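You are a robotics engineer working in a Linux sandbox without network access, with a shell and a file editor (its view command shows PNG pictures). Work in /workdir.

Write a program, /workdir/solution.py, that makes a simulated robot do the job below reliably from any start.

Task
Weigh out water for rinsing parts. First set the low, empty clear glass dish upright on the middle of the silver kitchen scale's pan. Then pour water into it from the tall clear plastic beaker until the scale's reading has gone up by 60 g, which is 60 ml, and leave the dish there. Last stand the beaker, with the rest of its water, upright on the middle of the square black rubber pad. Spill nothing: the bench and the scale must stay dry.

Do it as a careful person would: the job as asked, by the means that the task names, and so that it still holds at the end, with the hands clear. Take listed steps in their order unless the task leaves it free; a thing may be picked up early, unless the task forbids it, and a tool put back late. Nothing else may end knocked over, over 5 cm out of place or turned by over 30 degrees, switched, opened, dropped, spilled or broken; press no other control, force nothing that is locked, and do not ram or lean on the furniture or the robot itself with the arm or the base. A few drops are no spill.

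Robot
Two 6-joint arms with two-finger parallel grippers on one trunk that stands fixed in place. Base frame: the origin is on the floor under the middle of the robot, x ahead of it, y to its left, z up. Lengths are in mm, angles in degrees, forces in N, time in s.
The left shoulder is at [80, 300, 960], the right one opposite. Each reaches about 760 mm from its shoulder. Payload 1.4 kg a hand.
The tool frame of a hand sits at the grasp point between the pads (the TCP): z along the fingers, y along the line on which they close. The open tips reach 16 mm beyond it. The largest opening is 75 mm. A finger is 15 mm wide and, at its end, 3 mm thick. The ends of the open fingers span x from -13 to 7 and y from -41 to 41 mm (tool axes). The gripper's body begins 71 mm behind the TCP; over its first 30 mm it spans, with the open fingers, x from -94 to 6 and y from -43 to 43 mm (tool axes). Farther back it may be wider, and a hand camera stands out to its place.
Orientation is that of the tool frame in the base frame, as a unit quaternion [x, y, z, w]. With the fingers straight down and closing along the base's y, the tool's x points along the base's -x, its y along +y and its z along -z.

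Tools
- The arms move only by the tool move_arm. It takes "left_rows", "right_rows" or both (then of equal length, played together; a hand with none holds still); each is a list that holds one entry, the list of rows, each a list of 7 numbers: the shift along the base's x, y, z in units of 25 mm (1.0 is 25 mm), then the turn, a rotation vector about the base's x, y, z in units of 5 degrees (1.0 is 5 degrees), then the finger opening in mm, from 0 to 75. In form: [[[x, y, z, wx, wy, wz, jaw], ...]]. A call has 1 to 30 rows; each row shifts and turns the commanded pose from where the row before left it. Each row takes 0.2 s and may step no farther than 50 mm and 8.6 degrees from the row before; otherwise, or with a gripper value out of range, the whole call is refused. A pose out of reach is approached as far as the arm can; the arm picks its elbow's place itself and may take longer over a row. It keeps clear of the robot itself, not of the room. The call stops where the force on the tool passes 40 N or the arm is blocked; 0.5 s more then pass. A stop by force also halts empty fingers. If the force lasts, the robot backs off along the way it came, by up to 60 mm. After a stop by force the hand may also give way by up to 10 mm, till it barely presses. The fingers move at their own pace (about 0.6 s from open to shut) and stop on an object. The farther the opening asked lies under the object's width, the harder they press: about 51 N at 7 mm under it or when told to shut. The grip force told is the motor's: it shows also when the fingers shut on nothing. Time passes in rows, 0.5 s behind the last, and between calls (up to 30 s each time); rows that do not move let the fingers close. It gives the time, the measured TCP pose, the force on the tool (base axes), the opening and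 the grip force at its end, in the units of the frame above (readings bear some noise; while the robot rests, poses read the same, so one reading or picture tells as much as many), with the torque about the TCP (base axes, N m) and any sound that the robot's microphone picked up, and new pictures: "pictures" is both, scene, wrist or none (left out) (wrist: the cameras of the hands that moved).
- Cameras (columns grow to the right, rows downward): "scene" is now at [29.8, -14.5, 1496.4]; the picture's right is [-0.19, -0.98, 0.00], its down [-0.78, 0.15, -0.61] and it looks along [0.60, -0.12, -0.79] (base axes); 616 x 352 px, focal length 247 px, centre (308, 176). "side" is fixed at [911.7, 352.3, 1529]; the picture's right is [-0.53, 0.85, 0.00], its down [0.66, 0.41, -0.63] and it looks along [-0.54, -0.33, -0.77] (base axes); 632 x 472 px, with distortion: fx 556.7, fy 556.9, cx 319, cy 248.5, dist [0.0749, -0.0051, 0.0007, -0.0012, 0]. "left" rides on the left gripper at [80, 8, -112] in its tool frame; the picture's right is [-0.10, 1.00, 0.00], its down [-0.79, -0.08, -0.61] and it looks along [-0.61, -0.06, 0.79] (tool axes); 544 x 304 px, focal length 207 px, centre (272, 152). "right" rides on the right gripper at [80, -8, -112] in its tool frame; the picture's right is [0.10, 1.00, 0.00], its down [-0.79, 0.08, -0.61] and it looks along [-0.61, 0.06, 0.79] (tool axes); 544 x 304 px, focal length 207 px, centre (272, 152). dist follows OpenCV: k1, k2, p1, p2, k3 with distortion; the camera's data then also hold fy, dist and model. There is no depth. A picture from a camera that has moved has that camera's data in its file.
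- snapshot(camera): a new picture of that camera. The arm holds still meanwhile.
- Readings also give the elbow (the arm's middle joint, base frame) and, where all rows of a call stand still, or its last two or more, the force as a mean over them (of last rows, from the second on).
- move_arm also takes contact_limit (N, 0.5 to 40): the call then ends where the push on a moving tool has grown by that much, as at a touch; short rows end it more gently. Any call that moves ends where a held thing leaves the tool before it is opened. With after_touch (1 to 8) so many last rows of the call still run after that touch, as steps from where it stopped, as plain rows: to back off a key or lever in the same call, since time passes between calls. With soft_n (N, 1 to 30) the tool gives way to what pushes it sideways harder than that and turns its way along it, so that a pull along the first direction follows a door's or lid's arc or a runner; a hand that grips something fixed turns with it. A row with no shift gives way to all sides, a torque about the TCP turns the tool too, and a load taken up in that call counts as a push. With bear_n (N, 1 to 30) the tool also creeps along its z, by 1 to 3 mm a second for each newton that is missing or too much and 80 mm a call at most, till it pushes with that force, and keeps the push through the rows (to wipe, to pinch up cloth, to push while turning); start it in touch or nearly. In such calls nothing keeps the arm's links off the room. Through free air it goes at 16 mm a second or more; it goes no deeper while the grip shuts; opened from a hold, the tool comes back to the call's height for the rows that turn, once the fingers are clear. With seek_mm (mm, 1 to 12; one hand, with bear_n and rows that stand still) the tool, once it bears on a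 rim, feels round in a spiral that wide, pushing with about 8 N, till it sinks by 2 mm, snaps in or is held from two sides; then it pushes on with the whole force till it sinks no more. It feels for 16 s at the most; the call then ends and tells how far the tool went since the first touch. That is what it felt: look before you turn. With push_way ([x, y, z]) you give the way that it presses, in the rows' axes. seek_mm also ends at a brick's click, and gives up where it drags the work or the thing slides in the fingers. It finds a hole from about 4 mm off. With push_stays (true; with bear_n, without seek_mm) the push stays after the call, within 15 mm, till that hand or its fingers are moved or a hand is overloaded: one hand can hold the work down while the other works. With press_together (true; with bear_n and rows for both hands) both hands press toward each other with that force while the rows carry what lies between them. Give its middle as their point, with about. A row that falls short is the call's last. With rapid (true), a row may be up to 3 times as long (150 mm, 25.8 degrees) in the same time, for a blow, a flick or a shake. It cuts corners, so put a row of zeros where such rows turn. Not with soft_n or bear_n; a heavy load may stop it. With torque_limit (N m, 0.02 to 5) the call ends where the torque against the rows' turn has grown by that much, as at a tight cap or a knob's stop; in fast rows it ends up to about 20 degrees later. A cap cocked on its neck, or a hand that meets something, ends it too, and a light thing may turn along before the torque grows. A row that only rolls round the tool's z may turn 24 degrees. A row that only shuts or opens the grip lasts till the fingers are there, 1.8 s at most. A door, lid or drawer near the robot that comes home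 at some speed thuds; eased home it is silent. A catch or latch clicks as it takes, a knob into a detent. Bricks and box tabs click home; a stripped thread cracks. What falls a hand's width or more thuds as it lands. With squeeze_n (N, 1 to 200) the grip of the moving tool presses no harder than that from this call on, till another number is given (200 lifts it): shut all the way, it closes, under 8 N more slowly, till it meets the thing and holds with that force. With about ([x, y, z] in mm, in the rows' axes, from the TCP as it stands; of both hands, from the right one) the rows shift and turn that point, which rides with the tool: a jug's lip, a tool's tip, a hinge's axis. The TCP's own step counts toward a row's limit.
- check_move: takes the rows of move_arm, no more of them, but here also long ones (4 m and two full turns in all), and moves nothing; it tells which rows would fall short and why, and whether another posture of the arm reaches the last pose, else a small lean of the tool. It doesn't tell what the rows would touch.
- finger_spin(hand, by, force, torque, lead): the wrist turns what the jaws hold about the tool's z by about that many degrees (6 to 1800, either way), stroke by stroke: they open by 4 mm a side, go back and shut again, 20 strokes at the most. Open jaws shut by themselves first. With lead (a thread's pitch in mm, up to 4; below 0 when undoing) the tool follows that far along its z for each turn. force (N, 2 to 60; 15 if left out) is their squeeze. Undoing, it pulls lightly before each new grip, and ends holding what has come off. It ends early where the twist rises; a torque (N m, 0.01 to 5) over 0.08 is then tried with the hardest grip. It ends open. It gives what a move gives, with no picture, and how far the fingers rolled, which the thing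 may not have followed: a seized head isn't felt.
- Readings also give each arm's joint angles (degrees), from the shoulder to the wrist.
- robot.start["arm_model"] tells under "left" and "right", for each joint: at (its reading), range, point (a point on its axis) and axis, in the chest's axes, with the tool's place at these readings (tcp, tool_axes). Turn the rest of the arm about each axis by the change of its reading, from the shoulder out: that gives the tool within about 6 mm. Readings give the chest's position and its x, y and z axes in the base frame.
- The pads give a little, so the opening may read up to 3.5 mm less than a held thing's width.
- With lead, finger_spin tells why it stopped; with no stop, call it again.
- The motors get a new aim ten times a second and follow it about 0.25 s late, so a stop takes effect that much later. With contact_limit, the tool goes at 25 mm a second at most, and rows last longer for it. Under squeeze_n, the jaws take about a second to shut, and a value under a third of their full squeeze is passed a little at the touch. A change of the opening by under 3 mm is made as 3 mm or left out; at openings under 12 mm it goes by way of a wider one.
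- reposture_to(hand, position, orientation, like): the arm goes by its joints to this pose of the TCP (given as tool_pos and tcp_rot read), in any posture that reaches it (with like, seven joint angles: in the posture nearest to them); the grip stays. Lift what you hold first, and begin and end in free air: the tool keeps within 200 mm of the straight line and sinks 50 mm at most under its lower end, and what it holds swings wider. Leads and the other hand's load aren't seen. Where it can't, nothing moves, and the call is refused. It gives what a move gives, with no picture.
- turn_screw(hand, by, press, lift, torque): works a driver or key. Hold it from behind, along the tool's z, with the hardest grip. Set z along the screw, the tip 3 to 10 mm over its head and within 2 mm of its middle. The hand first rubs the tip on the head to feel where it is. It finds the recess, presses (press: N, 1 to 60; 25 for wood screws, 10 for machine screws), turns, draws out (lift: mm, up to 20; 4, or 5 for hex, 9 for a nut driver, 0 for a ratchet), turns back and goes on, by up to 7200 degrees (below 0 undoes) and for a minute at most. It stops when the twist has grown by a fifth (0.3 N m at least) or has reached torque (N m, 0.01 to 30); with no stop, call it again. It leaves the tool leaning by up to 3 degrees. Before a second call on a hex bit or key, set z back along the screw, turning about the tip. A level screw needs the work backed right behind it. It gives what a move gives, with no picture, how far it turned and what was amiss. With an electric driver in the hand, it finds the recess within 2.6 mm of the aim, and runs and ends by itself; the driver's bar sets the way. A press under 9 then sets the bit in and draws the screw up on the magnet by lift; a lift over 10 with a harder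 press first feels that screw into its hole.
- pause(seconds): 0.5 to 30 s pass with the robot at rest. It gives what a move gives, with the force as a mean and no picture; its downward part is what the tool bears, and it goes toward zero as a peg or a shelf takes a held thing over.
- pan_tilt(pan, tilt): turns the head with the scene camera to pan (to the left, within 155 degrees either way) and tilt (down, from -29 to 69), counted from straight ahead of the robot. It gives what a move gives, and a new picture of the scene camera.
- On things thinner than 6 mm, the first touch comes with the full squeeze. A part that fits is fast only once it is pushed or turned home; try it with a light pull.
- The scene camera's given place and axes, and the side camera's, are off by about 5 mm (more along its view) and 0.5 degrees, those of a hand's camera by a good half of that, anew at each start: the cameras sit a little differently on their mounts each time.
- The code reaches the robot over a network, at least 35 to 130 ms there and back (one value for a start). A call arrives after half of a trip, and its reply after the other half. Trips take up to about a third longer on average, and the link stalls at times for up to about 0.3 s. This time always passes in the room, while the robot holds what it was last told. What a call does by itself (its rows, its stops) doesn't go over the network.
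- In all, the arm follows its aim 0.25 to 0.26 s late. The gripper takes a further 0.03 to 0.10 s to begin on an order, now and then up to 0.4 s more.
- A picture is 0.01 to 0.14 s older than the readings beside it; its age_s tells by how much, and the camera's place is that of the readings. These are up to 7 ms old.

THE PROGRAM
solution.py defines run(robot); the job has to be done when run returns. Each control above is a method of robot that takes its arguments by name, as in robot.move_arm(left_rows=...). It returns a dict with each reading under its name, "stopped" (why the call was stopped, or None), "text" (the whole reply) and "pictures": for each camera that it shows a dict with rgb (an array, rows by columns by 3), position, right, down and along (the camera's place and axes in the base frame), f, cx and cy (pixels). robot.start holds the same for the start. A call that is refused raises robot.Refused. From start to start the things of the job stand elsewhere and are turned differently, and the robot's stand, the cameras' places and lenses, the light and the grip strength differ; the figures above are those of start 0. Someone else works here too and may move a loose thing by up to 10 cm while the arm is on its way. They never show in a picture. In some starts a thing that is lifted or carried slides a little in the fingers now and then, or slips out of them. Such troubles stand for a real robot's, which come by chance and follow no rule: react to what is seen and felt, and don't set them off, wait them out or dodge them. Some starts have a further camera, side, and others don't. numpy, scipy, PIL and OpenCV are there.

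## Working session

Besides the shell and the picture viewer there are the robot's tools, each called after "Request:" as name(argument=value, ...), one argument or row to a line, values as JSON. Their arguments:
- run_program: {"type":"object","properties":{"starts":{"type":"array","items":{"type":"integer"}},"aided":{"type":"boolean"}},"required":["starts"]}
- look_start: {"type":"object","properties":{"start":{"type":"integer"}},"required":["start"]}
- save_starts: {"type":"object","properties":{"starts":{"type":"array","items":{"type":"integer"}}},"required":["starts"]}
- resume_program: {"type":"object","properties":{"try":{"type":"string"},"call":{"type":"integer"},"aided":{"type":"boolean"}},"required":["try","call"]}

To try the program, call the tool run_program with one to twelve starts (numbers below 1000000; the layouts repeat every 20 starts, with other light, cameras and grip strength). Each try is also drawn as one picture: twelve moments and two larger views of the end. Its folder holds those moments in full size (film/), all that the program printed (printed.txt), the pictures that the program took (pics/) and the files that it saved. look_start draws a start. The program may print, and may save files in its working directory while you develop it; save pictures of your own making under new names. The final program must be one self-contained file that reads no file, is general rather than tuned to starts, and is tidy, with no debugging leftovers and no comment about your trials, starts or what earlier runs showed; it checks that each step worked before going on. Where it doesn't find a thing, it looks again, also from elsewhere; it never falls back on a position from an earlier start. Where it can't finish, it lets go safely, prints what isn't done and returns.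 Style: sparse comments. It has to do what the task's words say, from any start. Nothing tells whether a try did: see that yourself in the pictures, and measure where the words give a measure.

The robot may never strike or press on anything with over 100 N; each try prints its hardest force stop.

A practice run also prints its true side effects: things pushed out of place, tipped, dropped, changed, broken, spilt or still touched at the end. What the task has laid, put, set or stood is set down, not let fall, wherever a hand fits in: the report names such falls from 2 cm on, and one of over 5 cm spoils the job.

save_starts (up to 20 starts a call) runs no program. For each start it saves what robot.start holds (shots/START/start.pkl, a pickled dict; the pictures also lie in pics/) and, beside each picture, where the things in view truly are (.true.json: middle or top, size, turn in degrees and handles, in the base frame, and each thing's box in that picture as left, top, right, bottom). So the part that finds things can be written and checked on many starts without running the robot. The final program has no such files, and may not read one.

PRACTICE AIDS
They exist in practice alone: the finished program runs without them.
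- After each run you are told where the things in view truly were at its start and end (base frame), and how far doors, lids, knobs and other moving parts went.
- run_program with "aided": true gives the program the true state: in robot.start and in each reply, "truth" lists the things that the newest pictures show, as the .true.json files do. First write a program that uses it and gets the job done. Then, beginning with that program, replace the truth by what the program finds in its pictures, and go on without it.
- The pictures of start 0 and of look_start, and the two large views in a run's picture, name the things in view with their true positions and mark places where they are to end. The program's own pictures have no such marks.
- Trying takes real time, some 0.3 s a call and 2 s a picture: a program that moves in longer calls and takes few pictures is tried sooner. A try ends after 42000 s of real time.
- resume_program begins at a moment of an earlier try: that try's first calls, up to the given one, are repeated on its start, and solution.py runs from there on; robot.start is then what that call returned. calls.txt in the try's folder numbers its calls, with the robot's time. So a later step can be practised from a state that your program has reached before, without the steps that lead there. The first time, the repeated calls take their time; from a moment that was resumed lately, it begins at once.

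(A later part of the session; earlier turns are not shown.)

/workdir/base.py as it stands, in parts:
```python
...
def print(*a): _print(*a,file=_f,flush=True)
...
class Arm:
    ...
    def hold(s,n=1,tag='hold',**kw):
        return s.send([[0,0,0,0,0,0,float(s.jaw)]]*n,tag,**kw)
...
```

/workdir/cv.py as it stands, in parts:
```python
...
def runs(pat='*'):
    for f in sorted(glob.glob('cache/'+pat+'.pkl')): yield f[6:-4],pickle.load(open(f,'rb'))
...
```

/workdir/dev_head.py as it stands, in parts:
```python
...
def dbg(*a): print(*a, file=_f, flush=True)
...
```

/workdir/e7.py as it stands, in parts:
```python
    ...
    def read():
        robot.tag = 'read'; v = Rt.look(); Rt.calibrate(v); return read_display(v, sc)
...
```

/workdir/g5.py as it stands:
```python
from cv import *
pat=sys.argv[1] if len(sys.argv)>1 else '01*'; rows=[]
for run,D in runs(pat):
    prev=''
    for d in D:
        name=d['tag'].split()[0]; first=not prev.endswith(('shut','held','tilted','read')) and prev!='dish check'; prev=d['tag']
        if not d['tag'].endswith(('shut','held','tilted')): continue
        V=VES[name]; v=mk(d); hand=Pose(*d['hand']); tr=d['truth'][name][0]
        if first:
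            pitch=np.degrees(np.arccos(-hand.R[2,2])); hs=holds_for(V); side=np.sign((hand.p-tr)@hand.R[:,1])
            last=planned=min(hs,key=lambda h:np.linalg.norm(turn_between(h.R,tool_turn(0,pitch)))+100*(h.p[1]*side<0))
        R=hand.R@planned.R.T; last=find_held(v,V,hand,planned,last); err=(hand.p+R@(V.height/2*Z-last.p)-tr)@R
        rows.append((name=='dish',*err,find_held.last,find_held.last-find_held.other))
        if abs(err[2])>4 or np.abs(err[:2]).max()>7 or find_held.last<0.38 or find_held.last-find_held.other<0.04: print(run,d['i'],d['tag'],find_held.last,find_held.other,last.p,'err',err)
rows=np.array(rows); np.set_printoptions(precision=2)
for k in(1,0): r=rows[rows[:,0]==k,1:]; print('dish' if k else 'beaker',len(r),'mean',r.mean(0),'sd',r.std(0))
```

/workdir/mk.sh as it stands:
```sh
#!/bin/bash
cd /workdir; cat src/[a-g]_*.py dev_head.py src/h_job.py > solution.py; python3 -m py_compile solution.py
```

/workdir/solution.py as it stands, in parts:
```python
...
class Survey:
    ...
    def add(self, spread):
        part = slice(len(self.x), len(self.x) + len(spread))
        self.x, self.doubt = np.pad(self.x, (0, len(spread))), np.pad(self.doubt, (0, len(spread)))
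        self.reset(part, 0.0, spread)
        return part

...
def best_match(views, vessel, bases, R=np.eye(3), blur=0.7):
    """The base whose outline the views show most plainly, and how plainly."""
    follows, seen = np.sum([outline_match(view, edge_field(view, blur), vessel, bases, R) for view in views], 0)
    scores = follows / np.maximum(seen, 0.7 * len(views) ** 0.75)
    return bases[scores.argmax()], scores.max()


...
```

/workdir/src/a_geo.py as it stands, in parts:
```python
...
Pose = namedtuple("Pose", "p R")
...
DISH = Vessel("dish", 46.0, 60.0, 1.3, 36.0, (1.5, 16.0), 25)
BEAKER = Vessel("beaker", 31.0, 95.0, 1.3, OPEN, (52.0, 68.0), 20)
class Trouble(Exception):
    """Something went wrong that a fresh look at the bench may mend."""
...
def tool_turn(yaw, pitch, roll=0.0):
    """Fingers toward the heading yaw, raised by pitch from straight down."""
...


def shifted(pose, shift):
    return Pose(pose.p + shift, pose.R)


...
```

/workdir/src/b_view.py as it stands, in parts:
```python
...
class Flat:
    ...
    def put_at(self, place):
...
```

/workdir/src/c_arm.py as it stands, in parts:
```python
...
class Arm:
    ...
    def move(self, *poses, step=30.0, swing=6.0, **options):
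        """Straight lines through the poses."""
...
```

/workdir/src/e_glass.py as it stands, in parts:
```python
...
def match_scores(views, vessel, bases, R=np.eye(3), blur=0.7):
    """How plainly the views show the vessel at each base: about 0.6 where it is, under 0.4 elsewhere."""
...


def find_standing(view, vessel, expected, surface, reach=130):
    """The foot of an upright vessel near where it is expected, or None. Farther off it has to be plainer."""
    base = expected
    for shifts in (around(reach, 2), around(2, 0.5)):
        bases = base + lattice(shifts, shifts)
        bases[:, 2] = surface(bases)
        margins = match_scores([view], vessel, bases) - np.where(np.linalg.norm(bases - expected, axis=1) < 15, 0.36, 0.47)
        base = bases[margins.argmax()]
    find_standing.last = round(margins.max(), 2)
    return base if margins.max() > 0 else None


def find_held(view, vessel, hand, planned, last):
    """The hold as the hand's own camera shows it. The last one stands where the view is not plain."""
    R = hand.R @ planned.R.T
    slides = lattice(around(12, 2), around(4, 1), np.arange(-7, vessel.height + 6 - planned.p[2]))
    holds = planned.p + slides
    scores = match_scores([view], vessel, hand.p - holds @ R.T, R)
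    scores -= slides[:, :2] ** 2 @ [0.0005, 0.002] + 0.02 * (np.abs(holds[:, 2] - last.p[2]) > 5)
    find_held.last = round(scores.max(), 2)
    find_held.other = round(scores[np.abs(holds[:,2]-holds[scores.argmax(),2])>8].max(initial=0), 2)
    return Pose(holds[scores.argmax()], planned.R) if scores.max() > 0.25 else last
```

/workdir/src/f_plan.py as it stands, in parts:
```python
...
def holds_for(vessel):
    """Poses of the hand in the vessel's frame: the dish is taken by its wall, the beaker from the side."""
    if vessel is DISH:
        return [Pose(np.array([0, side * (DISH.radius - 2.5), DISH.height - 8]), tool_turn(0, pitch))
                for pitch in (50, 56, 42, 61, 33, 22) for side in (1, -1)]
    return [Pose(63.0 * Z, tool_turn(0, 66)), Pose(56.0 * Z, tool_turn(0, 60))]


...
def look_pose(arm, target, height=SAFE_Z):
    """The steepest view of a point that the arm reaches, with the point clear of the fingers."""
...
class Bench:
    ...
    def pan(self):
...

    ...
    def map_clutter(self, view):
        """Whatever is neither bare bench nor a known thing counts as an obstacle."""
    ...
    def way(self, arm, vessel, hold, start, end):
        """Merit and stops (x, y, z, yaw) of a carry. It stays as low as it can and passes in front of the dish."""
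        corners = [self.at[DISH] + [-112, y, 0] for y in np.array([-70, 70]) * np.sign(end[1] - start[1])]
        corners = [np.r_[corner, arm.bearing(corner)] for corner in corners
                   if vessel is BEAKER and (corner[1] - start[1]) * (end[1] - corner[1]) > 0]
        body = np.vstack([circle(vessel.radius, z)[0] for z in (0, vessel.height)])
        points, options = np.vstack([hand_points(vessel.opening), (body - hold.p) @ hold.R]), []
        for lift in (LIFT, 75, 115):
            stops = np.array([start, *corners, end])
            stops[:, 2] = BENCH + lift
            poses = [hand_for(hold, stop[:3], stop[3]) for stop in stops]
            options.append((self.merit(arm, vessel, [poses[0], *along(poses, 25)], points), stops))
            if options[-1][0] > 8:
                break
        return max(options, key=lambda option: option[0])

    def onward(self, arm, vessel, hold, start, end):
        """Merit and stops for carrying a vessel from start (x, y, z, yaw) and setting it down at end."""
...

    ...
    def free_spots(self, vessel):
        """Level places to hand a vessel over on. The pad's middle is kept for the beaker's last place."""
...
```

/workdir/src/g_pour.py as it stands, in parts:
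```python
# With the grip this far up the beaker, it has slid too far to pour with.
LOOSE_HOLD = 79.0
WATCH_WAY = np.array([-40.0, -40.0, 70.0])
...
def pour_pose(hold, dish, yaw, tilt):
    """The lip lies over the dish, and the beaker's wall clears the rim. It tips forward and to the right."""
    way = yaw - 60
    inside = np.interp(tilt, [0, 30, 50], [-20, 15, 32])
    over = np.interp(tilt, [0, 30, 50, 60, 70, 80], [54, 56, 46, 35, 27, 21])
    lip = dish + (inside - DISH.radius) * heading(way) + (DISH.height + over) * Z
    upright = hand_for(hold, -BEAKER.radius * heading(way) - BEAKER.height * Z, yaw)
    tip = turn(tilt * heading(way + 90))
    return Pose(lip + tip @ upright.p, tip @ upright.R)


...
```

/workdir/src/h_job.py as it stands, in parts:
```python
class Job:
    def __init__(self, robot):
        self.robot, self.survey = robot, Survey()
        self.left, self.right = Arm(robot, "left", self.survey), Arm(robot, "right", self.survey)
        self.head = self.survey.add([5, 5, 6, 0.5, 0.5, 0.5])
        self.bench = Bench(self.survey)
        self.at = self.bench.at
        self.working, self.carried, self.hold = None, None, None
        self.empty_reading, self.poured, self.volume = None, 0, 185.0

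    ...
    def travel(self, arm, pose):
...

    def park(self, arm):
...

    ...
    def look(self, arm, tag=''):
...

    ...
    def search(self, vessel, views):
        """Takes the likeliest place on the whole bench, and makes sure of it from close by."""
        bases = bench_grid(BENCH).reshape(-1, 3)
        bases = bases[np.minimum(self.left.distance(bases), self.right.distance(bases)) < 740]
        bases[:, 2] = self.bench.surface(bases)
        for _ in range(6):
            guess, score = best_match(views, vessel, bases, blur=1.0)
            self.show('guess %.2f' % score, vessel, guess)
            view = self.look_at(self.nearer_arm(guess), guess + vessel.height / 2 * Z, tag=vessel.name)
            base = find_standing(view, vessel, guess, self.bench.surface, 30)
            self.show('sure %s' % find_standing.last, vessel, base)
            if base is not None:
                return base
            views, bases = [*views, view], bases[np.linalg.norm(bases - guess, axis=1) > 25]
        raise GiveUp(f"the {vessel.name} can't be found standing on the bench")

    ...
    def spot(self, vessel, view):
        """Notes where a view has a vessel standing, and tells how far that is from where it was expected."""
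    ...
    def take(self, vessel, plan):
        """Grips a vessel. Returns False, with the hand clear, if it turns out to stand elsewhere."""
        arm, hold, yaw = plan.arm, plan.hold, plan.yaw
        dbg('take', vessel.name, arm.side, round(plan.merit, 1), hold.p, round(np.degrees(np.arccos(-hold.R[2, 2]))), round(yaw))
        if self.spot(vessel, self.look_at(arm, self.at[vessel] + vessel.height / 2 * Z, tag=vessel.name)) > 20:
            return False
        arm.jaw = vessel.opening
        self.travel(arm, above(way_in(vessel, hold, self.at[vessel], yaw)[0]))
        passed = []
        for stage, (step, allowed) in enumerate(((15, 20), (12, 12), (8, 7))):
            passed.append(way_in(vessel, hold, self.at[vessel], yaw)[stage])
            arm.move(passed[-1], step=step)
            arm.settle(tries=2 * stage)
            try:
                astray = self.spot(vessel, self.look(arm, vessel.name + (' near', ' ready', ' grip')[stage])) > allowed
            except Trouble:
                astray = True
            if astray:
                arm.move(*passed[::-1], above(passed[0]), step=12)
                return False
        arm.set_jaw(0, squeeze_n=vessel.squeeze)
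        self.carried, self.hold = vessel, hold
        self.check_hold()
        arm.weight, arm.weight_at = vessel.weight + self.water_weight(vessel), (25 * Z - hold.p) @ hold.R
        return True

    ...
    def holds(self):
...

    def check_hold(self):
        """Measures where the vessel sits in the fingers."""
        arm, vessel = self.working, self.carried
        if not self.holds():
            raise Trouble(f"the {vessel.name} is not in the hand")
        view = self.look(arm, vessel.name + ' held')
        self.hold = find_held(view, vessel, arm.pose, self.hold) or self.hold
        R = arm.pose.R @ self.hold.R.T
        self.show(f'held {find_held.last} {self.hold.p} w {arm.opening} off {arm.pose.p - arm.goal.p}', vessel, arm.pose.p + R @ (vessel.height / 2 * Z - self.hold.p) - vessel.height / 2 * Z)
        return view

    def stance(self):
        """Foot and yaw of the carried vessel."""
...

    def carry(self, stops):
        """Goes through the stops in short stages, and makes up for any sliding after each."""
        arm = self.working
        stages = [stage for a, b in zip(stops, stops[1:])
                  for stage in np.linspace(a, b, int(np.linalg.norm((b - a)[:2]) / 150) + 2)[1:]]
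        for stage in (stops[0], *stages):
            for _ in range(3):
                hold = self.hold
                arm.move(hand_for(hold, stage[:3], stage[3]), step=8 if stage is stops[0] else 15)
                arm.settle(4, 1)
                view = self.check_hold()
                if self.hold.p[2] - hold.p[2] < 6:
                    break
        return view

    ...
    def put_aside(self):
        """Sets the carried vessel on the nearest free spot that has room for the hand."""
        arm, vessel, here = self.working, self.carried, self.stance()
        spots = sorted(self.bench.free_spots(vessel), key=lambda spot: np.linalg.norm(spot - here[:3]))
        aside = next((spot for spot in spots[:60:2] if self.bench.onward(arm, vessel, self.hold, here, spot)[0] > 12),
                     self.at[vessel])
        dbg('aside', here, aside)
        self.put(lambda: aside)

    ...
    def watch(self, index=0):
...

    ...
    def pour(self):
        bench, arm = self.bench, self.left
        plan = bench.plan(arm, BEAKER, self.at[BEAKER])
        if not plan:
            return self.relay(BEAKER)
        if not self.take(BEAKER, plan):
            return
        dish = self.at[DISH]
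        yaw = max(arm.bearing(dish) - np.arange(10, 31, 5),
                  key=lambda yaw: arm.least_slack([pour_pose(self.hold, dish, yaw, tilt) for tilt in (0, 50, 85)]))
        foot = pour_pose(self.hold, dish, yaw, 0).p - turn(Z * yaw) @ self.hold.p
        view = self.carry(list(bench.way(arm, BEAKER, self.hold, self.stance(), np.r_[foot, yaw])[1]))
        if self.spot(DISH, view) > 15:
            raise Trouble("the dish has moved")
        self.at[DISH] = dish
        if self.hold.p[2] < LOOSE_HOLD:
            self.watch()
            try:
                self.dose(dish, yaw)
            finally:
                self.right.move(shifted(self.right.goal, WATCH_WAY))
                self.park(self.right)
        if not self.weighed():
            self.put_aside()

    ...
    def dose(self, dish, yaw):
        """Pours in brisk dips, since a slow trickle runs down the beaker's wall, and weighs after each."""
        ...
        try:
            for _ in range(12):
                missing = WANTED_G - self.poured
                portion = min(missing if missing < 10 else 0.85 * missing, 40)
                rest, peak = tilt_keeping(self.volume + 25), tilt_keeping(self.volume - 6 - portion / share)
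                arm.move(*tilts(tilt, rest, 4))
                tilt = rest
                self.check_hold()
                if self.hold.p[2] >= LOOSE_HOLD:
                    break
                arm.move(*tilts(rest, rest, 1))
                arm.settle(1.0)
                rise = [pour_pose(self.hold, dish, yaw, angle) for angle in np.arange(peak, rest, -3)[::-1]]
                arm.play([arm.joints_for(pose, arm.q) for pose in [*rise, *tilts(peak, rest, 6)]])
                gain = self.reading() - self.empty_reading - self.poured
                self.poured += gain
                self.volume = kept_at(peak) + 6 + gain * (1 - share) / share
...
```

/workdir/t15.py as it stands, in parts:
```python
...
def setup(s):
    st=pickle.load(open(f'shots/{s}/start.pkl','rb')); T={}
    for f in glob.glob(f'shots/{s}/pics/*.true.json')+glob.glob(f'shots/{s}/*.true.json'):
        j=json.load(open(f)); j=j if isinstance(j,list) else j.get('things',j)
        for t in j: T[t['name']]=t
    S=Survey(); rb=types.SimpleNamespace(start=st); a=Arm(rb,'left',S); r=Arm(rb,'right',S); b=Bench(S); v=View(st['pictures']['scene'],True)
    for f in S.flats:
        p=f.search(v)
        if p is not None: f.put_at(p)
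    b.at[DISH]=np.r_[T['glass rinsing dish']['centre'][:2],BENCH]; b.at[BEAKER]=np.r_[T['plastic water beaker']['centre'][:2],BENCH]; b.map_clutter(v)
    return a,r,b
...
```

```bash
cd /workdir; python3 - <<'E'
s=open('t15.py').read()
a=s.index('    for f in S.flats:'); b=s.index('    b.at[DISH]=np')
s=s[:a]+'''    pan=np.array(T['kitchen scale pan']['top']); pad=T['black rubber pad']
    b.scale.put_at([pan[0]-18,pan[1],0,0]); b.pad.put_at([*pad['centre'][:2],(pad['yaw']+45)%90-45,0]); b.mat.put_at([pan[0]-113,pan[1]-528,0,0])
'''+s[b:].replace('b.map_clutter(v)','b.map_clutter(v); b.clutter_gap[:]=100')
open('t15.py','w').write(s)
E
python3 t15.py
```

```text
 0  | 14.0 14.0 29  9.4@4 | 14.0 14.0 28  8.8@3 | 14.0 14.0 27  7.9@3 | 14.0 14.0 26  7.3@3 | 14.0 14.0 26  5.3@3
 1  | 13.8 13.8 40  9.4@4 | 13.8 13.8 39  8.8@3 | 13.8 13.8 38  7.9@3 | 13.8 13.8 38  7.3@3 | 14.0 13.8 38  5.3@3
 2  |  0.0 14.0 29  9.4@4 |  0.0 14.0 28  8.8@3 |  0.0 14.0 27  7.9@3 |  0.0 14.0 26  7.3@3 |  0.0 14.0 26  5.3@3
 3  | 14.0 14.0 32  9.4@4 | 14.0 14.0 31  8.8@3 | 14.0 14.0 30  7.9@3 | 14.0 14.0 29  7.3@3 | 14.0 14.0 29  5.3@3
 4  | 13.8 14.0 37  9.4@4 | 13.8 14.0 36  8.8@3 | 13.8 14.0 36  7.9@3 | 13.8 14.0 35  7.3@3 | 13.8 14.0 35  5.3@3
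 5  | 14.0 14.0 32  9.4@4 | 14.0 14.0 31  8.8@3 | 14.0 14.0 30  7.9@3 |  8.0 14.0 29  7.3@3 |  7.1 14.0 29  5.3@3
 6  | 14.0 14.0 32  9.4@4 | 14.0 14.0 31  8.8@3 | 14.0 14.0 30  7.9@3 | 14.0 14.0 29  7.3@3 | 14.0 14.0 29  5.3@3
 7  | 14.0 14.0 34  9.4@4 | 14.0 14.0 33  8.8@3 | 14.0 14.0 33  7.9@3 | 14.0 14.0 32  7.3@3 | 14.0 14.0 32  5.3@3
 8  | 14.0 14.0 32  9.4@4 | 14.0 14.0 31  8.8@3 | 14.0 14.0 30  7.9@3 | 14.0 14.0 29  7.3@3 | 14.0 14.0 29  5.3@3
 9  | 14.0 14.0 32  9.4@4 | 14.0 14.0 31  8.8@3 | 14.0 14.0 30  7.9@3 | 14.0 14.0 29  7.3@3 | 14.0 14.0 29  5.3@3
10  |  2.0 14.0 29  9.4@4 |  0.0 14.0 28  8.8@3 |  0.0 14.0 27  7.9@3 |  0.0 14.0 26  7.3@3 |  0.0 14.0 26  5.3@3
11  | 14.0 13.8 40  9.4@4 | 14.0 13.8 39  8.8@3 | 14.0 13.8 38  7.9@3 | 14.0 13.8 37  7.3@3 | 14.0 13.8 38  5.3@3
12  | 14.0 14.0 34  9.4@4 | 14.0 14.0 33  8.8@3 | 14.0 14.0 33  7.9@3 | 14.0 14.0 32  7.3@3 | 14.0 14.0 32  5.3@3
13  |  0.0 14.0 29  9.4@4 |  0.0 14.0 28  8.8@3 |  0.0 14.0 27  7.9@3 |  0.0 14.0 26  7.3@3 |  0.0 14.0 26  5.3@3
14  | 14.0 13.6 41  9.4@4 | 14.0 13.6 41  8.8@3 | 14.0 13.6 40  7.9@3 | 14.0 13.6 40  7.3@3 | 14.0 13.6 40  5.3@3
15  | 14.0 14.0 32  9.4@4 | 14.0 14.0 31  8.8@3 | 14.0 14.0 30  7.9@3 | 14.0 14.0 29  7.3@3 | 14.0 14.0 29  5.3@3
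16  | 14.0 14.0 32  9.4@4 | 14.0 14.0 31  8.8@3 | 14.0 14.0 30  7.9@3 | 14.0 14.0 29  7.3@3 | 14.0 14.0 29  5.3@3
17  | 14.0 14.0 22  9.4@4 | 14.0 14.0 21  8.8@3 | 14.0 14.0 20  7.9@3 | 14.0 14.0 18  7.3@3 | 14.0 14.0 18  5.3@3
18  | 14.0 13.8 40  9.4@4 | 14.0 13.8 39  8.8@3 | 14.0 13.8 38  7.9@3 | 14.0 13.8 37  7.3@3 | 14.0 13.8 38  5.3@3
19  | 14.0 13.8 40  9.4@4 | 14.0 13.8 39  8.8@3 | 14.0 13.8 38  7.9@3 | 14.0 13.8 37  7.3@3 | 14.0 13.8 38  5.3@3
```

```bash
cd /workdir; python3 - <<'E'
def sub(p,*pairs):
    s=open(p).read()
    for a,b in pairs:
        assert s.count(a)==1,(p,a,s.count(a)); s=s.replace(a,b)
    open(p,'w').write(s)
sub('src/e_glass.py',('surface, reach=130):','surface, reach=130, least=0.32):'),('< 15, 0.36, 0.47)','< 15, least, 0.47)'),
 ('vessel.height + 6 - planned','vessel.height + 10 - planned'),
 ('''scores -= slides[:, :2] ** 2 @ [0.0005, 0.002] + 0.02 * (np.abs(holds[:, 2] - last.p[2]) > 5)''',
  '''scores -= slides[:, :2] ** 2 @ [0.0005, 0.002] + np.interp(holds[:, 2] - last.p[2], [-12, -4, 4, 8], [0.08, 0, 0, 0.02])'''))
sub('src/f_plan.py',('[Pose(63.0 * Z, tool_turn(0, 66)), Pose(56.0 * Z, tool_turn(0, 60))]','[Pose(53.0 * Z, tool_turn(0, 62)), Pose(63.0 * Z, tool_turn(0, 66))]'),
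 ('if options[-1][0] > 8:','if options[-1][0] > 5:'))
sub('src/g_pour.py',('LOOSE_HOLD = 79.0','LOOSE_HOLD = 86.0'),('[54, 56, 46, 35, 27, 21]','[54, 56, 48, 38, 30, 23]'))
sub('src/h_job.py',
 ('self.bench.surface, 30)','self.bench.surface, 30, 0.42)'),
 ('((15, 20), (12, 12), (8, 7))','((15, 20), (12, 12), (8, 12))'),
 ('self.carried, self.hold = vessel, hold','self.carried, self.planned, self.hold = vessel, hold, hold'),
 ('self.working, self.carried, self.hold = None, None, None','self.working, self.carried, self.planned, self.hold = None, None, None, None'),
 ('find_held(view, vessel, arm.pose, self.hold) or self.hold','find_held(view, vessel, arm.pose, self.planned, self.hold)'),
 ('def carry(self, stops):','def carry(self, stops, while_firm=False):'),
 ('''                view = self.check_hold()
''','''                view = self.check_hold()
                if while_firm and self.hold.p[2] > LOOSE_HOLD:
                    return view
'''),
 ('''        spots = sorted(self.bench.free_spots(vessel), key=lambda spot: np.linalg.norm(spot - here[:3]))
        aside = next((spot for spot in spots[:60:2] if self.bench.onward(arm, vessel, self.hold, here, spot)[0] > 12),
                     self.at[vessel])
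''','''        origin = self.at[vessel]
        spots = sorted([origin, *self.bench.free_spots(vessel)], key=lambda spot: np.linalg.norm(spot - here[:3]))
        aside = next(spot for spot in spots if spot is origin or self.bench.onward(arm, vessel, self.hold, here, spot)[0] > 12)
'''),
 ('''        view = self.carry(list(bench.way(arm, BEAKER, self.hold, self.stance(), np.r_[foot, yaw])[1]))
        if self.spot(DISH, view) > 15:
            raise Trouble("the dish has moved")
        self.at[DISH] = dish
        if self.hold.p[2] < LOOSE_HOLD:
            self.watch()
            try:
                self.dose(dish, yaw)
            finally:
                self.right.move(shifted(self.right.goal, WATCH_WAY))
                self.park(self.right)
''','''        self.carry(list(bench.way(arm, BEAKER, self.hold, self.stance(), np.r_[foot, yaw])[1]), while_firm=True)
        if self.hold.p[2] <= LOOSE_HOLD:
            try:
                self.travel(self.right, look_pose(self.right, dish + 30 * Z))
                if self.spot(DISH, self.look(self.right, 'dish check')) > 12:
                    raise Trouble("the dish has moved")
                self.at[DISH] = dish
                self.watch()
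                self.dose(dish, yaw)
            finally:
                self.right.move(shifted(self.right.goal, WATCH_WAY))
                self.park(self.right)
'''),
 ('if self.hold.p[2] >= LOOSE_HOLD:','if self.hold.p[2] > LOOSE_HOLD:'),
 ('''held {find_held.last} {''','''held {find_held.last} {find_held.other} {'''),
)
E
cat > sub.py <<'E'
def sub(p,*pairs):
    s=open(p).read()
    for a,b in pairs:
        assert s.count(a)==1,(p,a,s.count(a)); s=s.replace(a,b)
    open(p,'w').write(s)
E
cat > sm.py <<'E'
# sm.py runs... : short summary of dbg.txt
import sys,re,numpy as np
for run in sys.argv[1:]:
    L=open(run+'/dbg.txt').read().split('\n'); out=[]; last={}; mins={}; pul=[]; errs=[]; bad=0
    for l in L:
        m=re.match(r'(dish|beaker) (\d+) held ([\d.-]+) ([\d.-]+) \[(.*?)\]',l)
        e=re.search(r'err \[(.*?)\] tilt (\S+)',l); e=np.array(e[1].split(),float) if e else None
        if m:
            z=float(m[5].split()[2]); mins['held']=min(mins.get('held',9),float(m[3]))
            if m[1] in last and abs(z-last[m[1]])>7: out.append(f'SLIDE {m[1]}@{m[2]} {last[m[1]]:.0f}>{z:.0f}')
            last[m[1]]=z
            if e is not None and (abs(e[2])>6 or np.abs(e[:2]).max()>10): out.append(f'HELDERR@{m[2]} {e}')
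        m=re.match(r'(dish|beaker) (\d+) (spot|sure|guess) ([\d.-]+)',l)
        if m:
            mins[m[3]]=min(mins.get(m[3],9),float(m[4]))
            if 'None' in l: out.append(f'NONE {m[1]} {m[3]}@{m[2]} {m[4]}')
            if e is not None and np.abs(e[:2]).max()>11: out.append(f'ERR {m[1]} {m[3]}@{m[2]} {e}')
        if l.startswith('take'): w=l.split(); out.append(f'take {w[1]} {w[2][0]} {w[3]}'); last.pop(w[1],0)
        if l.startswith('pulse'): pul.append(re.search(r'aim (\S+) gain (\S+)',l).expand(r'\2/\1'))
        if l.startswith(('TROUBLE','aside','POURED','OFF BY','UNDONE','   !')) or 'Error' in l or 'GiveUp' in l: out.append(re.sub(r'\s+',' ',l)[:150])
        if l.startswith('  look') and ' False ' in l: bad+=1
    print('==',run[5:],'|','; '.join(out),'| pulses',' '.join(pul),'| min',mins,'uncal',bad)
E
./mk.sh; python3 g5.py | tail -4
```

```text
013_start2 144 beaker held 0.36 0.19 [-4. -3. 92.] err [ 1.3 -0.9  1. ]
013_start2 151 beaker held 0.36 0.16 [ 2. -1. 98.] err [-4.8 -2.1 -1.3]
dish 30 mean [2.25 0.88 0.43 0.61 0.33] sd [2.89 1.85 1.   0.08 0.08]
beaker 107 mean [-0.32 -0.02 -0.28  0.51  0.33] sd [2.92 1.25 1.03 0.08 0.1 ]
```

Request:
run_program(
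  starts=[2,1,3,4,6,9],
  aided=true,
)

```text
start 2: the program ran to its end; ended at 20 s after 12 calls; force stops 0; side effects: none; picture: runs/014_start2/film.png
truly, at the start (base frame, mm): glass rinsing dish middle [676.0, -130.0, 790.0], turned 90.0 degrees; kitchen scale pan top [638.0, 80.0, 778.0], turned -90.0 degrees; plastic water beaker middle [543.0, -278.0, 808.0], turned -135.0 degrees; black rubber pad middle [499.0, -116.0, 760.0], turned -171.0 degrees; steel parts dish middle [590.0, 320.0, 781.0], turned 180.0 degrees; salmon soldering mat middle [525.0, -448.0, 761.0], turned 180.0 degrees; kitchen scale tare button middle [534.0, 25.0, 779.0], slid to -0.0 (shut 0.0, open 2.0); square processor chip middle [480.0, -525.0, 763.0], turned -172.0 degrees; masking tape middle [570.0, 550.0, 772.0], turned 180.0 degrees
truly, at the end (base frame, mm): glass rinsing dish middle [676.0, -130.0, 790.0], turned 90.0 degrees; kitchen scale pan top [638.0, 80.0, 778.0], turned -90.0 degrees; plastic water beaker middle [543.0, -278.0, 808.0], turned -135.0 degrees; black rubber pad middle [499.0, -116.0, 760.0], turned -171.0 degrees; steel parts dish middle [590.0, 320.0, 781.0], turned 180.0 degrees; kitchen scale tare button middle [534.0, 25.0, 779.0], slid to -0.0 (shut 0.0, open 2.0); masking tape middle [570.0, 550.0, 772.0], turned 180.0 degrees; cotton bud pot middle [750.0, -230.0, 807.0], turned 180.0 degrees; salmon soldering mat middle [525.0, -448.0, 761.0], turned 180.0 degrees; red precision screwdriver middle [697.0, -475.0, 819.0], turned 180.0 degrees; blue repaired board middle [550.0, -510.0, 764.0], turned -168.0 degrees; cut shield lid middle [590.0, -500.0, 763.0], turned -103.0 degrees; kitchen scale middle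 [620.0, 80.0, 769.0], turned -90.0 degrees; blue precision screwdriver middle [697.0, -503.0, 819.0], turned 180.0 degrees; soldering iron lead middle [831.0, -150.0, 770.0]; yellow precision screwdriver middle [697.0, -531.0, 819.0], turned 180.0 degrees
truly, parts that move: kitchen scale tare button slides from 0 (shut) to 2 (open) mm: -0 at the start, -0 to -0 on the way, -0 at the end; top bench drawer slides from 0 (shut) to 340 (open) mm: 0 at the start, 0 to 0 on the way, 0 at the end
FAILED

start 1: the program ran to its end; ended at 18 s after 12 calls; force stops 0; side effects: none; picture: runs/014_start1/film.png
truly, at the start (base frame, mm): glass rinsing dish middle [623.0, -22.0, 790.0], turned 177.0 degrees; kitchen scale pan top [588.0, 130.0, 778.0], turned -90.0 degrees; plastic water beaker middle [428.0, -225.0, 808.0], turned -150.0 degrees; black rubber pad middle [460.0, -50.0, 760.0], turned 180.0 degrees; kitchen scale tare button middle [484.0, 75.0, 779.0], slid to -0.0 (shut 0.0, open 2.0); kitchen scale middle [570.0, 130.0, 769.0], turned -90.0 degrees
truly, at the end (base frame, mm): glass rinsing dish middle [623.0, -22.0, 790.0], turned 177.0 degrees; kitchen scale pan top [588.0, 130.0, 778.0], turned -90.0 degrees; plastic water beaker middle [428.0, -225.0, 808.0], turned -150.0 degrees; black rubber pad middle [460.0, -50.0, 760.0], turned 180.0 degrees; steel parts dish middle [540.0, 370.0, 781.0], turned 180.0 degrees; kitchen scale tare button middle [484.0, 75.0, 779.0], slid to -0.0 (shut 0.0, open 2.0); cotton bud pot middle [700.0, -180.0, 807.0], turned 180.0 degrees; masking tape middle [520.0, 600.0, 772.0], turned 180.0 degrees; salmon soldering mat middle [475.0, -398.0, 761.0], turned 180.0 degrees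; red precision screwdriver middle [647.0, -425.0, 819.0], turned 180.0 degrees; blue repaired board middle [500.0, -460.0, 764.0], turned -168.0 degrees; kitchen scale middle [570.0, 130.0, 769.0], turned -90.0 degrees; blue precision screwdriver middle [647.0, -453.0, 819.0], turned 180.0 degrees; soldering iron lead middle [781.0, -100.0, 770.0]; blue soldering iron middle [755.0, 48.0, 794.0], turned 180.0 degrees; yellow precision screwdriver middle [647.0, -481.0, 819.0], turned 180.0 degrees
truly, parts that move: kitchen scale tare button slides from 0 (shut) to 2 (open) mm: -0 at the start, -0 to -0 on the way, -0 at the end; top bench drawer slides from 0 (shut) to 340 (open) mm: 0 at the start, 0 to 0 on the way, 0 at the end
FAILED

start 3: the program ran to its end; ended at 18 s after 12 calls; force stops 0; side effects: none; picture: runs/014_start3/film.png
truly, at the start (base frame, mm): glass rinsing dish middle [675.0, -37.0, 790.0], turned 72.0 degrees; kitchen scale pan top [638.0, 130.0, 778.0], turned -90.0 degrees; plastic water beaker middle [483.0, -185.0, 808.0], turned -21.0 degrees; black rubber pad middle [510.0, -50.0, 760.0], turned -180.0 degrees; kitchen scale tare button middle [534.0, 75.0, 779.0], slid to -0.0 (shut 0.0, open 2.0)
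truly, at the end (base frame, mm): glass rinsing dish middle [675.0, -37.0, 790.0], turned 72.0 degrees; kitchen scale pan top [638.0, 130.0, 778.0], turned -90.0 degrees; plastic water beaker middle [483.0, -185.0, 808.0], turned -21.0 degrees; black rubber pad middle [510.0, -50.0, 760.0], turned -180.0 degrees; steel parts dish middle [590.0, 370.0, 781.0], turned 180.0 degrees; kitchen scale tare button middle [534.0, 75.0, 779.0], slid to -0.0 (shut 0.0, open 2.0); cotton bud pot middle [750.0, -180.0, 807.0], turned -180.0 degrees; masking tape middle [570.0, 600.0, 772.0], turned -180.0 degrees; salmon soldering mat middle [525.0, -398.0, 761.0], turned -180.0 degrees; black memory chip middle [502.0, -454.0, 763.0], turned -149.0 degrees; kitchen scale middle [620.0, 130.0, 769.0], turned -90.0 degrees; red precision screwdriver middle [697.0, -424.0, 819.0], turned 180.0 degrees; blue repaired board middle [550.0, -460.0, 764.0], turned -168.0 degrees; cut shield lid middle [590.0, -450.0, 763.0], turned -103.0 degrees; square processor chip middle [480.0, -475.0, 763.0], turned -172.0 degrees; blue precision screwdriver middle [697.0, -452.0, 819.0], turned 180.0 degrees
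truly, parts that move: kitchen scale tare button slides from 0 (shut) to 2 (open) mm: -0 at the start, -0 to -0 on the way, -0 at the end
FAILED

start 4: the program ran to its end; ended at 19 s after 12 calls; force stops 0; side effects: none; picture: runs/014_start4/film.png
truly, at the start (base frame, mm): glass rinsing dish middle [640.0, -92.0, 790.0], turned -20.0 degrees; kitchen scale pan top [588.0, 80.0, 778.0], turned -90.0 degrees; plastic water beaker middle [416.0, -242.0, 808.0], turned 104.0 degrees; black rubber pad middle [460.0, -100.0, 760.0], turned 180.0 degrees; steel parts dish middle [540.0, 320.0, 781.0], turned 180.0 degrees; salmon soldering mat middle [475.0, -448.0, 761.0], turned 180.0 degrees; kitchen scale tare button middle [484.0, 25.0, 779.0], slid to -0.0 (shut 0.0, open 2.0); black memory chip middle [452.0, -504.0, 763.0], turned -149.0 degrees; square processor chip middle [430.0, -525.0, 763.0], turned -172.0 degrees; masking tape middle [520.0, 550.0, 772.0], turned 180.0 degrees; blue repaired board middle [500.0, -510.0, 764.0], turned -168.0 degrees; kitchen scale middle [570.0, 80.0, 769.0], turned -90.0 degrees; cotton bud pot middle [700.0, -230.0, 807.0], turned 180.0 degrees; cut shield lid middle [540.0, -500.0, 763.0], turned -103.0 degrees
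truly, at the end (base frame, mm): glass rinsing dish middle [640.0, -92.0, 790.0], turned -20.0 degrees; kitchen scale pan top [588.0, 80.0, 778.0], turned -90.0 degrees; plastic water beaker middle [416.0, -242.0, 808.0], turned 104.0 degrees; black rubber pad middle [460.0, -100.0, 760.0], turned 180.0 degrees; steel parts dish middle [540.0, 320.0, 781.0], turned 180.0 degrees; masking tape middle [520.0, 550.0, 772.0], turned 180.0 degrees; kitchen scale tare button middle [484.0, 25.0, 779.0], slid to -0.0 (shut 0.0, open 2.0); cotton bud pot middle [700.0, -230.0, 807.0], turned 180.0 degrees; salmon soldering mat middle [475.0, -448.0, 761.0], turned 180.0 degrees; kitchen scale middle [570.0, 80.0, 769.0], turned -90.0 degrees; red precision screwdriver middle [647.0, -475.0, 819.0], turned 180.0 degrees; blue repaired board middle [500.0, -510.0, 764.0], turned -168.0 degrees; cut shield lid middle [540.0, -500.0, 763.0], turned -103.0 degrees; square processor chip middle [430.0, -525.0, 763.0], turned -172.0 degrees; blue soldering iron middle [755.0, -2.0, 794.0], turned 180.0 degrees; blue precision screwdriver middle [647.0, -503.0, 819.0], turned 180.0 degrees
truly, parts that move: kitchen scale tare button slides from 0 (shut) to 2 (open) mm: -0 at the start, -0 to -0 on the way, -0 at the end
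FAILED

start 6: the program ran to its end; ended at 18 s after 12 calls; force stops 0; side effects: none; picture: runs/014_start6/film.png
truly, at the start (base frame, mm): glass rinsing dish middle [663.0, -77.0, 790.0], turned 169.0 degrees; kitchen scale pan top [638.0, 130.0, 778.0], turned -90.0 degrees; plastic water beaker middle [500.0, -230.0, 808.0], turned -62.0 degrees; black rubber pad middle [506.0, -63.0, 760.0], turned -91.0 degrees; steel parts dish middle [590.0, 370.0, 781.0], turned 180.0 degrees; kitchen scale tare button middle [534.0, 75.0, 779.0], slid to -0.0 (shut 0.0, open 2.0); kitchen scale middle [620.0, 130.0, 769.0], turned -90.0 degrees
truly, at the end (base frame, mm): glass rinsing dish middle [663.0, -77.0, 790.0], turned 169.0 degrees; kitchen scale pan top [638.0, 130.0, 778.0], turned -90.0 degrees; plastic water beaker middle [500.0, -230.0, 808.0], turned -62.0 degrees; black rubber pad middle [506.0, -63.0, 760.0], turned -91.0 degrees; steel parts dish middle [590.0, 370.0, 781.0], turned 180.0 degrees; kitchen scale tare button middle [534.0, 75.0, 779.0], slid to -0.0 (shut 0.0, open 2.0); cotton bud pot middle [750.0, -180.0, 807.0], turned -180.0 degrees; salmon soldering mat middle [525.0, -398.0, 761.0], turned -180.0 degrees; masking tape middle [570.0, 600.0, 772.0], turned -180.0 degrees; red precision screwdriver middle [697.0, -424.0, 819.0], turned 180.0 degrees; blue repaired board middle [550.0, -460.0, 764.0], turned -168.0 degrees; cut shield lid middle [590.0, -450.0, 763.0], turned -103.0 degrees; kitchen scale middle [620.0, 130.0, 769.0], turned -90.0 degrees; blue precision screwdriver middle [697.0, -452.0, 819.0], turned 180.0 degrees; yellow precision screwdriver middle [697.0, -480.0, 819.0],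 turned 180.0 degrees; soldering iron lead middle [831.0, -100.0, 770.0]
truly, parts that move: kitchen scale tare button slides from 0 (shut) to 2 (open) mm: -0 at the start, -0 to -0 on the way, -0 at the end
FAILED

start 9: the program ran to its end; ended at 19 s after 12 calls; force stops 0; side effects: none; picture: runs/014_start9/film.png
truly, at the start (base frame, mm): glass rinsing dish middle [675.0, -31.0, 790.0], turned -103.0 degrees; kitchen scale pan top [638.0, 130.0, 778.0], turned -90.0 degrees; plastic water beaker middle [528.0, -217.0, 808.0], turned 18.0 degrees; black rubber pad middle [510.0, -50.0, 760.0], turned 180.0 degrees; steel parts dish middle [590.0, 370.0, 781.0], turned 180.0 degrees; kitchen scale tare button middle [534.0, 75.0, 779.0], slid to -0.0 (shut 0.0, open 2.0); kitchen scale middle [620.0, 130.0, 769.0], turned -90.0 degrees
truly, at the end (base frame, mm): glass rinsing dish middle [675.0, -31.0, 790.0], turned -103.0 degrees; kitchen scale pan top [638.0, 130.0, 778.0], turned -90.0 degrees; plastic water beaker middle [528.0, -217.0, 808.0], turned 18.0 degrees; black rubber pad middle [510.0, -50.0, 760.0], turned 180.0 degrees; steel parts dish middle [590.0, 370.0, 781.0], turned 180.0 degrees; kitchen scale tare button middle [534.0, 75.0, 779.0], slid to -0.0 (shut 0.0, open 2.0); cotton bud pot middle [750.0, -180.0, 807.0], turned 180.0 degrees; salmon soldering mat middle [525.0, -398.0, 761.0], turned 180.0 degrees; masking tape middle [570.0, 600.0, 772.0], turned 180.0 degrees; kitchen scale middle [620.0, 130.0, 769.0], turned -90.0 degrees; black memory chip middle [502.0, -454.0, 763.0], turned -149.0 degrees; red precision screwdriver middle [697.0, -425.0, 819.0], turned 180.0 degrees; blue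 repaired board middle [550.0, -460.0, 764.0], turned -168.0 degrees; cut shield lid middle [590.0, -450.0, 763.0], turned -103.0 degrees; square processor chip middle [480.0, -475.0, 763.0], turned -172.0 degrees; blue precision screwdriver middle [697.0, -453.0, 819.0], turned 180.0 degrees
truly, parts that move: kitchen scale tare button slides from 0 (shut) to 2 (open) mm: -0 at the start, -0 to -0 on the way, -0 at the end
FAILED
```

```bash
cd /workdir; tail -3 runs/014_start2/dbg.txt; cat > chk.py <<'E'
import ast,builtins,sys,re
src=open('solution.py').read(); t=ast.parse(src)
defined=set(dir(builtins)); used=set(); attrs=set(); setattrs=set()
for n in ast.walk(t):
    if isinstance(n,(ast.FunctionDef,ast.ClassDef)): defined.add(n.name); setattrs.add(n.name)
    elif isinstance(n,ast.arg): defined.add(n.arg)
    elif isinstance(n,ast.alias): defined.add((n.asname or n.name).split('.')[0])
    elif isinstance(n,ast.ExceptHandler) and n.name: defined.add(n.name)
    elif isinstance(n,ast.Name): (used if isinstance(n.ctx,ast.Load) else defined).add(n.id); setattrs.add(n.id) if isinstance(n.ctx,ast.Store) else 0
    elif isinstance(n,ast.Attribute):
        if isinstance(n.ctx,ast.Store): setattrs.add(n.attr)
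        elif isinstance(n.value,ast.Name) and n.value.id in('self','arm','bench','job','flat','view') : attrs.add(n.attr)
print('undefined',used-defined,'attrs',attrs-setattrs)
allattr={n.attr for n in ast.walk(t) if isinstance(n,ast.Attribute) and isinstance(n.ctx,ast.Load)}
print('unused',[n.name for n in ast.walk(t) if isinstance(n,(ast.FunctionDef,ast.ClassDef)) and n.name not in used|allattr and not n.name.startswith('__') and n.name!='run'],[x for x in defined-set(dir(builtins))-used-allattr if x.isupper()])
E
echo 'python3 chk.py' >> mk.sh; python3 - <<'E'
from sub import sub
sub('src/h_job.py',("guess, score = best_match(views, vessel, bases, blur=1.0)","scores = match_scores(views, vessel, bases, blur=1.0)\n            guess, score = bases[scores.argmax()], scores.max()"))
E
./mk.sh
```

```text
                   ^^^^^^^^^^
NameError: name 'best_match' is not defined

undefined set() attrs set()
unused ['state'] []
```

Request:
run_program(
  starts=[2],
  aided=true,
)

```text
start 2: the program ran to its end; ended at 351 s after 250 calls; force stops 0; side effects: water beaker is still touched; picture: runs/015_start2/film.png
truly, at the start (base frame, mm): glass rinsing dish middle [676.0, -130.0, 790.0], turned 90.0 degrees; kitchen scale pan top [638.0, 80.0, 778.0], turned -90.0 degrees; plastic water beaker middle [543.0, -278.0, 808.0], turned -135.0 degrees; black rubber pad middle [499.0, -116.0, 760.0], turned -171.0 degrees; steel parts dish middle [590.0, 320.0, 781.0], turned 180.0 degrees; salmon soldering mat middle [525.0, -448.0, 761.0], turned 180.0 degrees; kitchen scale tare button middle [534.0, 25.0, 779.0], slid to -0.0 (shut 0.0, open 2.0); square processor chip middle [480.0, -525.0, 763.0], turned -172.0 degrees; masking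 tape middle [570.0, 550.0, 772.0], turned 180.0 degrees
truly, at the end (base frame, mm): glass rinsing dish middle [575.0, 61.0, 808.0], turned 115.0 degrees; kitchen scale pan top [638.0, 80.0, 778.0], turned -90.0 degrees; plastic water beaker middle [668.0, 173.0, 844.0], turned -147.0 degrees; black rubber pad middle [499.0, -116.0, 760.0], turned -171.0 degrees; kitchen scale middle [620.0, 80.0, 769.0], turned -90.0 degrees; steel parts dish middle [590.0, 320.0, 781.0], turned 180.0 degrees; kitchen scale tare button middle [534.0, 25.0, 779.0], slid to -0.0 (shut 0.0, open 2.0); desk fan speed dial middle [865.0, 250.0, 807.0], turned to 0.0 degrees (shut 0.0, open 120.0); top bench drawer middle [629.0, 121.0, 646.0], slid to 0.0 (shut 0.0, open 340.0); blue soldering iron middle [805.0, -2.0, 794.0], turned 180.0 degrees; black iron rest middle [805.0, -35.0, 781.0], turned 180.0 degrees; desk fan middle [935.0, 250.0, 959.0], turned -90.0 degrees; salmon soldering mat middle [525.0, -448.0, 761.0], turned 180.0 degrees; desk fan vanes middle [893.0, 250.0, 1025.0], turned to -0.0 degrees (shut 0.0, open 180.0); blue repaired board middle [550.0, -510.0, 764.0], turned -168.0 degrees; red precision screwdriver middle [697.0, -475.0, 819.0], turned 180.0 degrees
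truly, parts that move: kitchen scale tare button slides from 0 (shut) to 2 (open) mm: -0 at the start, -0 to -0 on the way, -0 at the end; top bench drawer slides from 0 (shut) to 340 (open) mm: 0 at the start, 0 to 0 on the way, 0 at the end; shallow bench drawer slides from 0 (shut) to 340 (open) mm: 0 at the start, 0 to 0 on the way, 0 at the end; soldering heat knob turns from 0 (shut) to 90 (open) degrees: 0 at the start, 0 to 0 on the way, 0 at the end; curing start key slides from 0 (shut) to 2 (open) mm: -0 at the start, -0 to -0 on the way, -0 at the end; middle bench drawer slides from 0 (shut) to 340 (open) mm: 0 at the start, 0 to 0 on the way, 0 at the end; desk fan speed dial turns from 0 (shut) to 120 (open) degrees: 0 at the start, 0 to 0 on the way, 0 at the end; left mouse button slides from 0 (shut) to 1 (open) mm: -0 at the start, -0 to -0 on the way, -0 at the end
FAILED
```

```bash
cd /workdir; python3 sm.py runs/015_start2; grep -v -e '^  look' -e '    reads' runs/015_start2/dbg.txt | sed -n '28,200p' | cut -c1-150 | head -90
```

```text
== 015_start2 | take dish r 13.3;  ! 33 stopped in row 5 (right hand): the held thing left the tool; the commanded pose is now the measured one ['stopped in row 5 (right hand): the hel; TROUBLE 33 the right arm stopped: stopped in row 5 (right hand): the held thing left the tool; the commanded pose is now the measured one; take dish r 13.8;  ! 64 stopped in row 5 (right hand): the held thing left the tool; the commanded pose is now the measured one ['stopped in row 5 (right hand): the hel; TROUBLE 64 the right arm stopped: stopped in row 5 (right hand): the held thing left the tool; the commanded pose is now the measured one; take dish r 13.8;  ! 96 stopped in row 1 (right hand): the held thing left the tool; the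 commanded pose is now the measured one ['stopped in row 1 (right hand): the hel; TROUBLE 96 the right arm stopped: stopped in row 1 (right hand): the held thing left the tool; the commanded pose is now the measured one; take dish r 13.8; OFF BY dish [ 0.3 -1.7 0. ]; take beaker r 14.0; take beaker l 13.6;  raise GiveUp("the scale's display can't be read"); <run_path>.GiveUp: the scale's display can't be read | pulses  | min {'guess': 0.41, 'sure': 0.16, 'spot': 0.11, 'held': 0.4} uncal 3
dish 79 sure 0.32 [ 675.  -103.5  760. ] err [-0.7  4.1  0. ] tilt 0
take dish right 13.8 [ 0.  43.5 52. ] 56 18
dish 81 spot 0.4 [ 676. -107.  760.] err [0.1 0.4 0. ] tilt 0
dish 84 spot 0.31 [ 675. -104.  760.] err [-0.9  3.5  0. ] tilt 0
dish 88 spot 0.37 [ 674.5 -104.5  760. ] err [-1.6  3.1  0. ] tilt 0
dish 92 spot 0.23 [ 683.  -103.5  760. ] err [6.8 4.2 0. ] tilt 0
dish 94 held 0.55 0.24 [-2.  41.5 52. ] w 6.2 off [ 1.2 -2.   0.5] [ 676.8 -104.1  760.9] err [2.7 5.7 0.9] tilt 1
   ! 96 stopped in row 1 (right hand): the held thing left the tool; the commanded pose is now the measured one ['stopped in row 1 (right hand): the h
TROUBLE 96 the right arm stopped: stopped in row 1 (right hand): the held thing left the tool; the commanded pose is now the measured one
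beaker 107 guess 0.42 [ 544. -276.  760.] err [-1.1  2.3 -0.5] tilt 0
beaker 109 sure 0.16 [ 545.5 -275.5  760. ] err [ 0.5  2.9 -0.5] tilt 0
dish 109 guess 0.46 [ 688. -104.  760.] err [2.  2.4 0. ] tilt 0
dish 111 sure 0.23 [ 684.  -102.5  760. ] err [-2.2  3.7  0. ] tilt 0
take dish right 13.8 [ 0.  43.5 52. ] 56 18
dish 113 spot 0.32 [ 688. -100.  760.] err [1.8 5.9 0. ] tilt 0
dish 116 spot 0.32 [ 682.5 -104.   760. ] err [-3.8  2.   0. ] tilt 0
dish 120 spot 0.36 [ 684.5 -103.5  760. ] err [-1.9  2.5  0. ] tilt 0
dish 124 spot 0.16 [ 691.5 -101.   760. ] err [5.1 5.  0. ] tilt 0
dish 126 held 0.55 0.23 [ 0.  40.5 50. ] w 6.4 off [ 0.4 -0.4 -0.9] [ 683.8 -101.1  761.1] err [2.4 7.  0.1] tilt 1
dish 128 held 0.64 0.25 [ 0.  41.5 51. ] w 6.4 off [2.1 0.6 2.5] [ 686.1 -101.2  797.7] err [ 2.7  5.7 -0.3] tilt 1
dish 131 held 0.59 0.3 [ 0.  44.5 51. ] w 6.4 off [ 2.8 -0.9  0.7] [666.3 -14.1 796.7] err [ 4.8  0.7 -0.3] tilt 1
dish 134 held 0.48 0.36 [ 6.  41.5 54. ] w 6.4 off [1.1 0.3 0.9] [635.1  78.4 793.8] err [-2.4  0.9 -1.2] tilt 2
flat (30, np.int64(51))
dish 140 held 0.5 0.34 [ 6.  41.5 53. ] w 6.4 off [0.1 0.6 0.2] [640.7  81.2 791. ] err [-1.9 -0.4 -1. ] tilt 1
flat (73, np.int64(73))
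dish 148 spot 0.34 [641.1  79.1 778. ] err [-0.7 -0.7  0. ] tilt 0
OFF BY dish [ 0.3 -1.7  0. ]
take beaker right 14.0 [ 0.  0. 53.] 62 3
beaker 151 spot 0.26 [ 546.5 -275.5  760. ] err [ 0.8  1.8 -0.5] tilt 0
beaker 154 spot 0.21 [ 546.  -274.5  760. ] err [ 0.4  2.9 -0.5] tilt 0
beaker 156 spot 0.22 [ 544.5 -275.   760. ] err [-1.   2.4 -0.5] tilt 0
beaker 160 spot 0.26 [ 546.  -275.5  760. ] err [ 0.6  1.9 -0.5] tilt 0
beaker 162 held 0.54 0.22 [-2. -1. 55.] w 62.0 off [ 0.1 -0.5  1.6] [ 545.6 -274.3  759.9] err [ 0.2  3.1 -0.6] tilt 0
beaker 164 held 0.49 0.26 [-4. -1. 56.] w 62.0 off [1.7 0.9 2.7] [ 548.8 -272.8  797.8] err [ 3.5  2.7 -0.7] tilt 0
beaker 167 held 0.48 0.14 [-2.  1. 55.] w 62.0 off [-0.2 -0.3 -0.5] [ 581.1 -169.6  796.6] err [0.7 1.9 0.1] tilt 1
beaker 169 held 0.42 0.16 [-4. -1. 56.] w 62.0 off [ 1.2 -1.4  1.5] [622.2 -58.8 796.5] err [ 1.9  6.6 -1. ] tilt 1
beaker 173 held 0.4 0.18 [ 0. -1. 56.] w 61.0 off [-0.7  0.6 -0.6] [615.7 -61.  771.4] err [-0.7  4.5 -0.1] tilt 2
take beaker left 13.6 [ 0.  0. 53.] 62 -15
beaker 181 spot 0.17 [622.  -63.5 760. ] err [ 0.7 -1.1 -0.5] tilt 0
beaker 184 spot 0.11 [620.5 -62.  760. ] err [-0.7  0.3 -0.5] tilt 0
beaker 188 spot 0.21 [621.5 -61.5 760. ] err [ 0.6  0.6 -0.5] tilt 0
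beaker 194 spot 0.17 [622. -62. 760.] err [ 1.1  0.1 -0.5] tilt 0
beaker 196 held 0.41 0.21 [ 2.  0. 58.] w 61.7 off [ 1.7 -1.8  5.7] [621.2 -63.  760.3] err [ 0.3  0.1 -0.2] tilt 0
beaker 198 held 0.52 0.16 [ 0. -1. 58.] w 61.7 off [ 2.4 -0.5  2. ] [624.1 -61.2 798. ] err [4.2 0.8 2.5] tilt 0
beaker 200 held 0.48 0.19 [ 4.  0. 58.] w 61.2 off [-2.4  0.4  2.1] [522.4  11.  798.1] err [1.6 0.  0.6] tilt 2
beaker 202 held 0.43 0.21 [ 4.  1. 58.] w 61.2 off [-1.8 -0.1  2.3] [526.3 148.1 797.9] err [-0.2 -0.2  1.4] tilt 2
beaker 205 held 0.44 0.27 [ 4.  0. 57.] w 61.2 off [2.1 0.8 3.2] [670.1 174.1 800.3] err [-0.4  1.8 -0.2] tilt 2
dish 207 spot 0.17 [641.6  80.1 778. ] err [ 1.  -0.2  0. ] tilt 0
Traceback (most recent call last):
  File "solution.py", line 1262, in run
    job.work()
    ~~~~~~~~^^
  File "solution.py", line 1247, in work
    self.pour()
    ~~~~~~~~~^^
  File "solution.py", line 1171, in pour
    self.dose(dish, yaw)
    ~~~~~~~~~^^^^^^^^^^^
  File "solution.py", line 1190, in dose
    self.empty_reading = self.reading()
                         ~~~~~~~~~~~~^^
  File "solution.py", line 1150, in reading
    raise GiveUp("the scale's display can't be read")
<run_path>.GiveUp: the scale's display can't be read
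```

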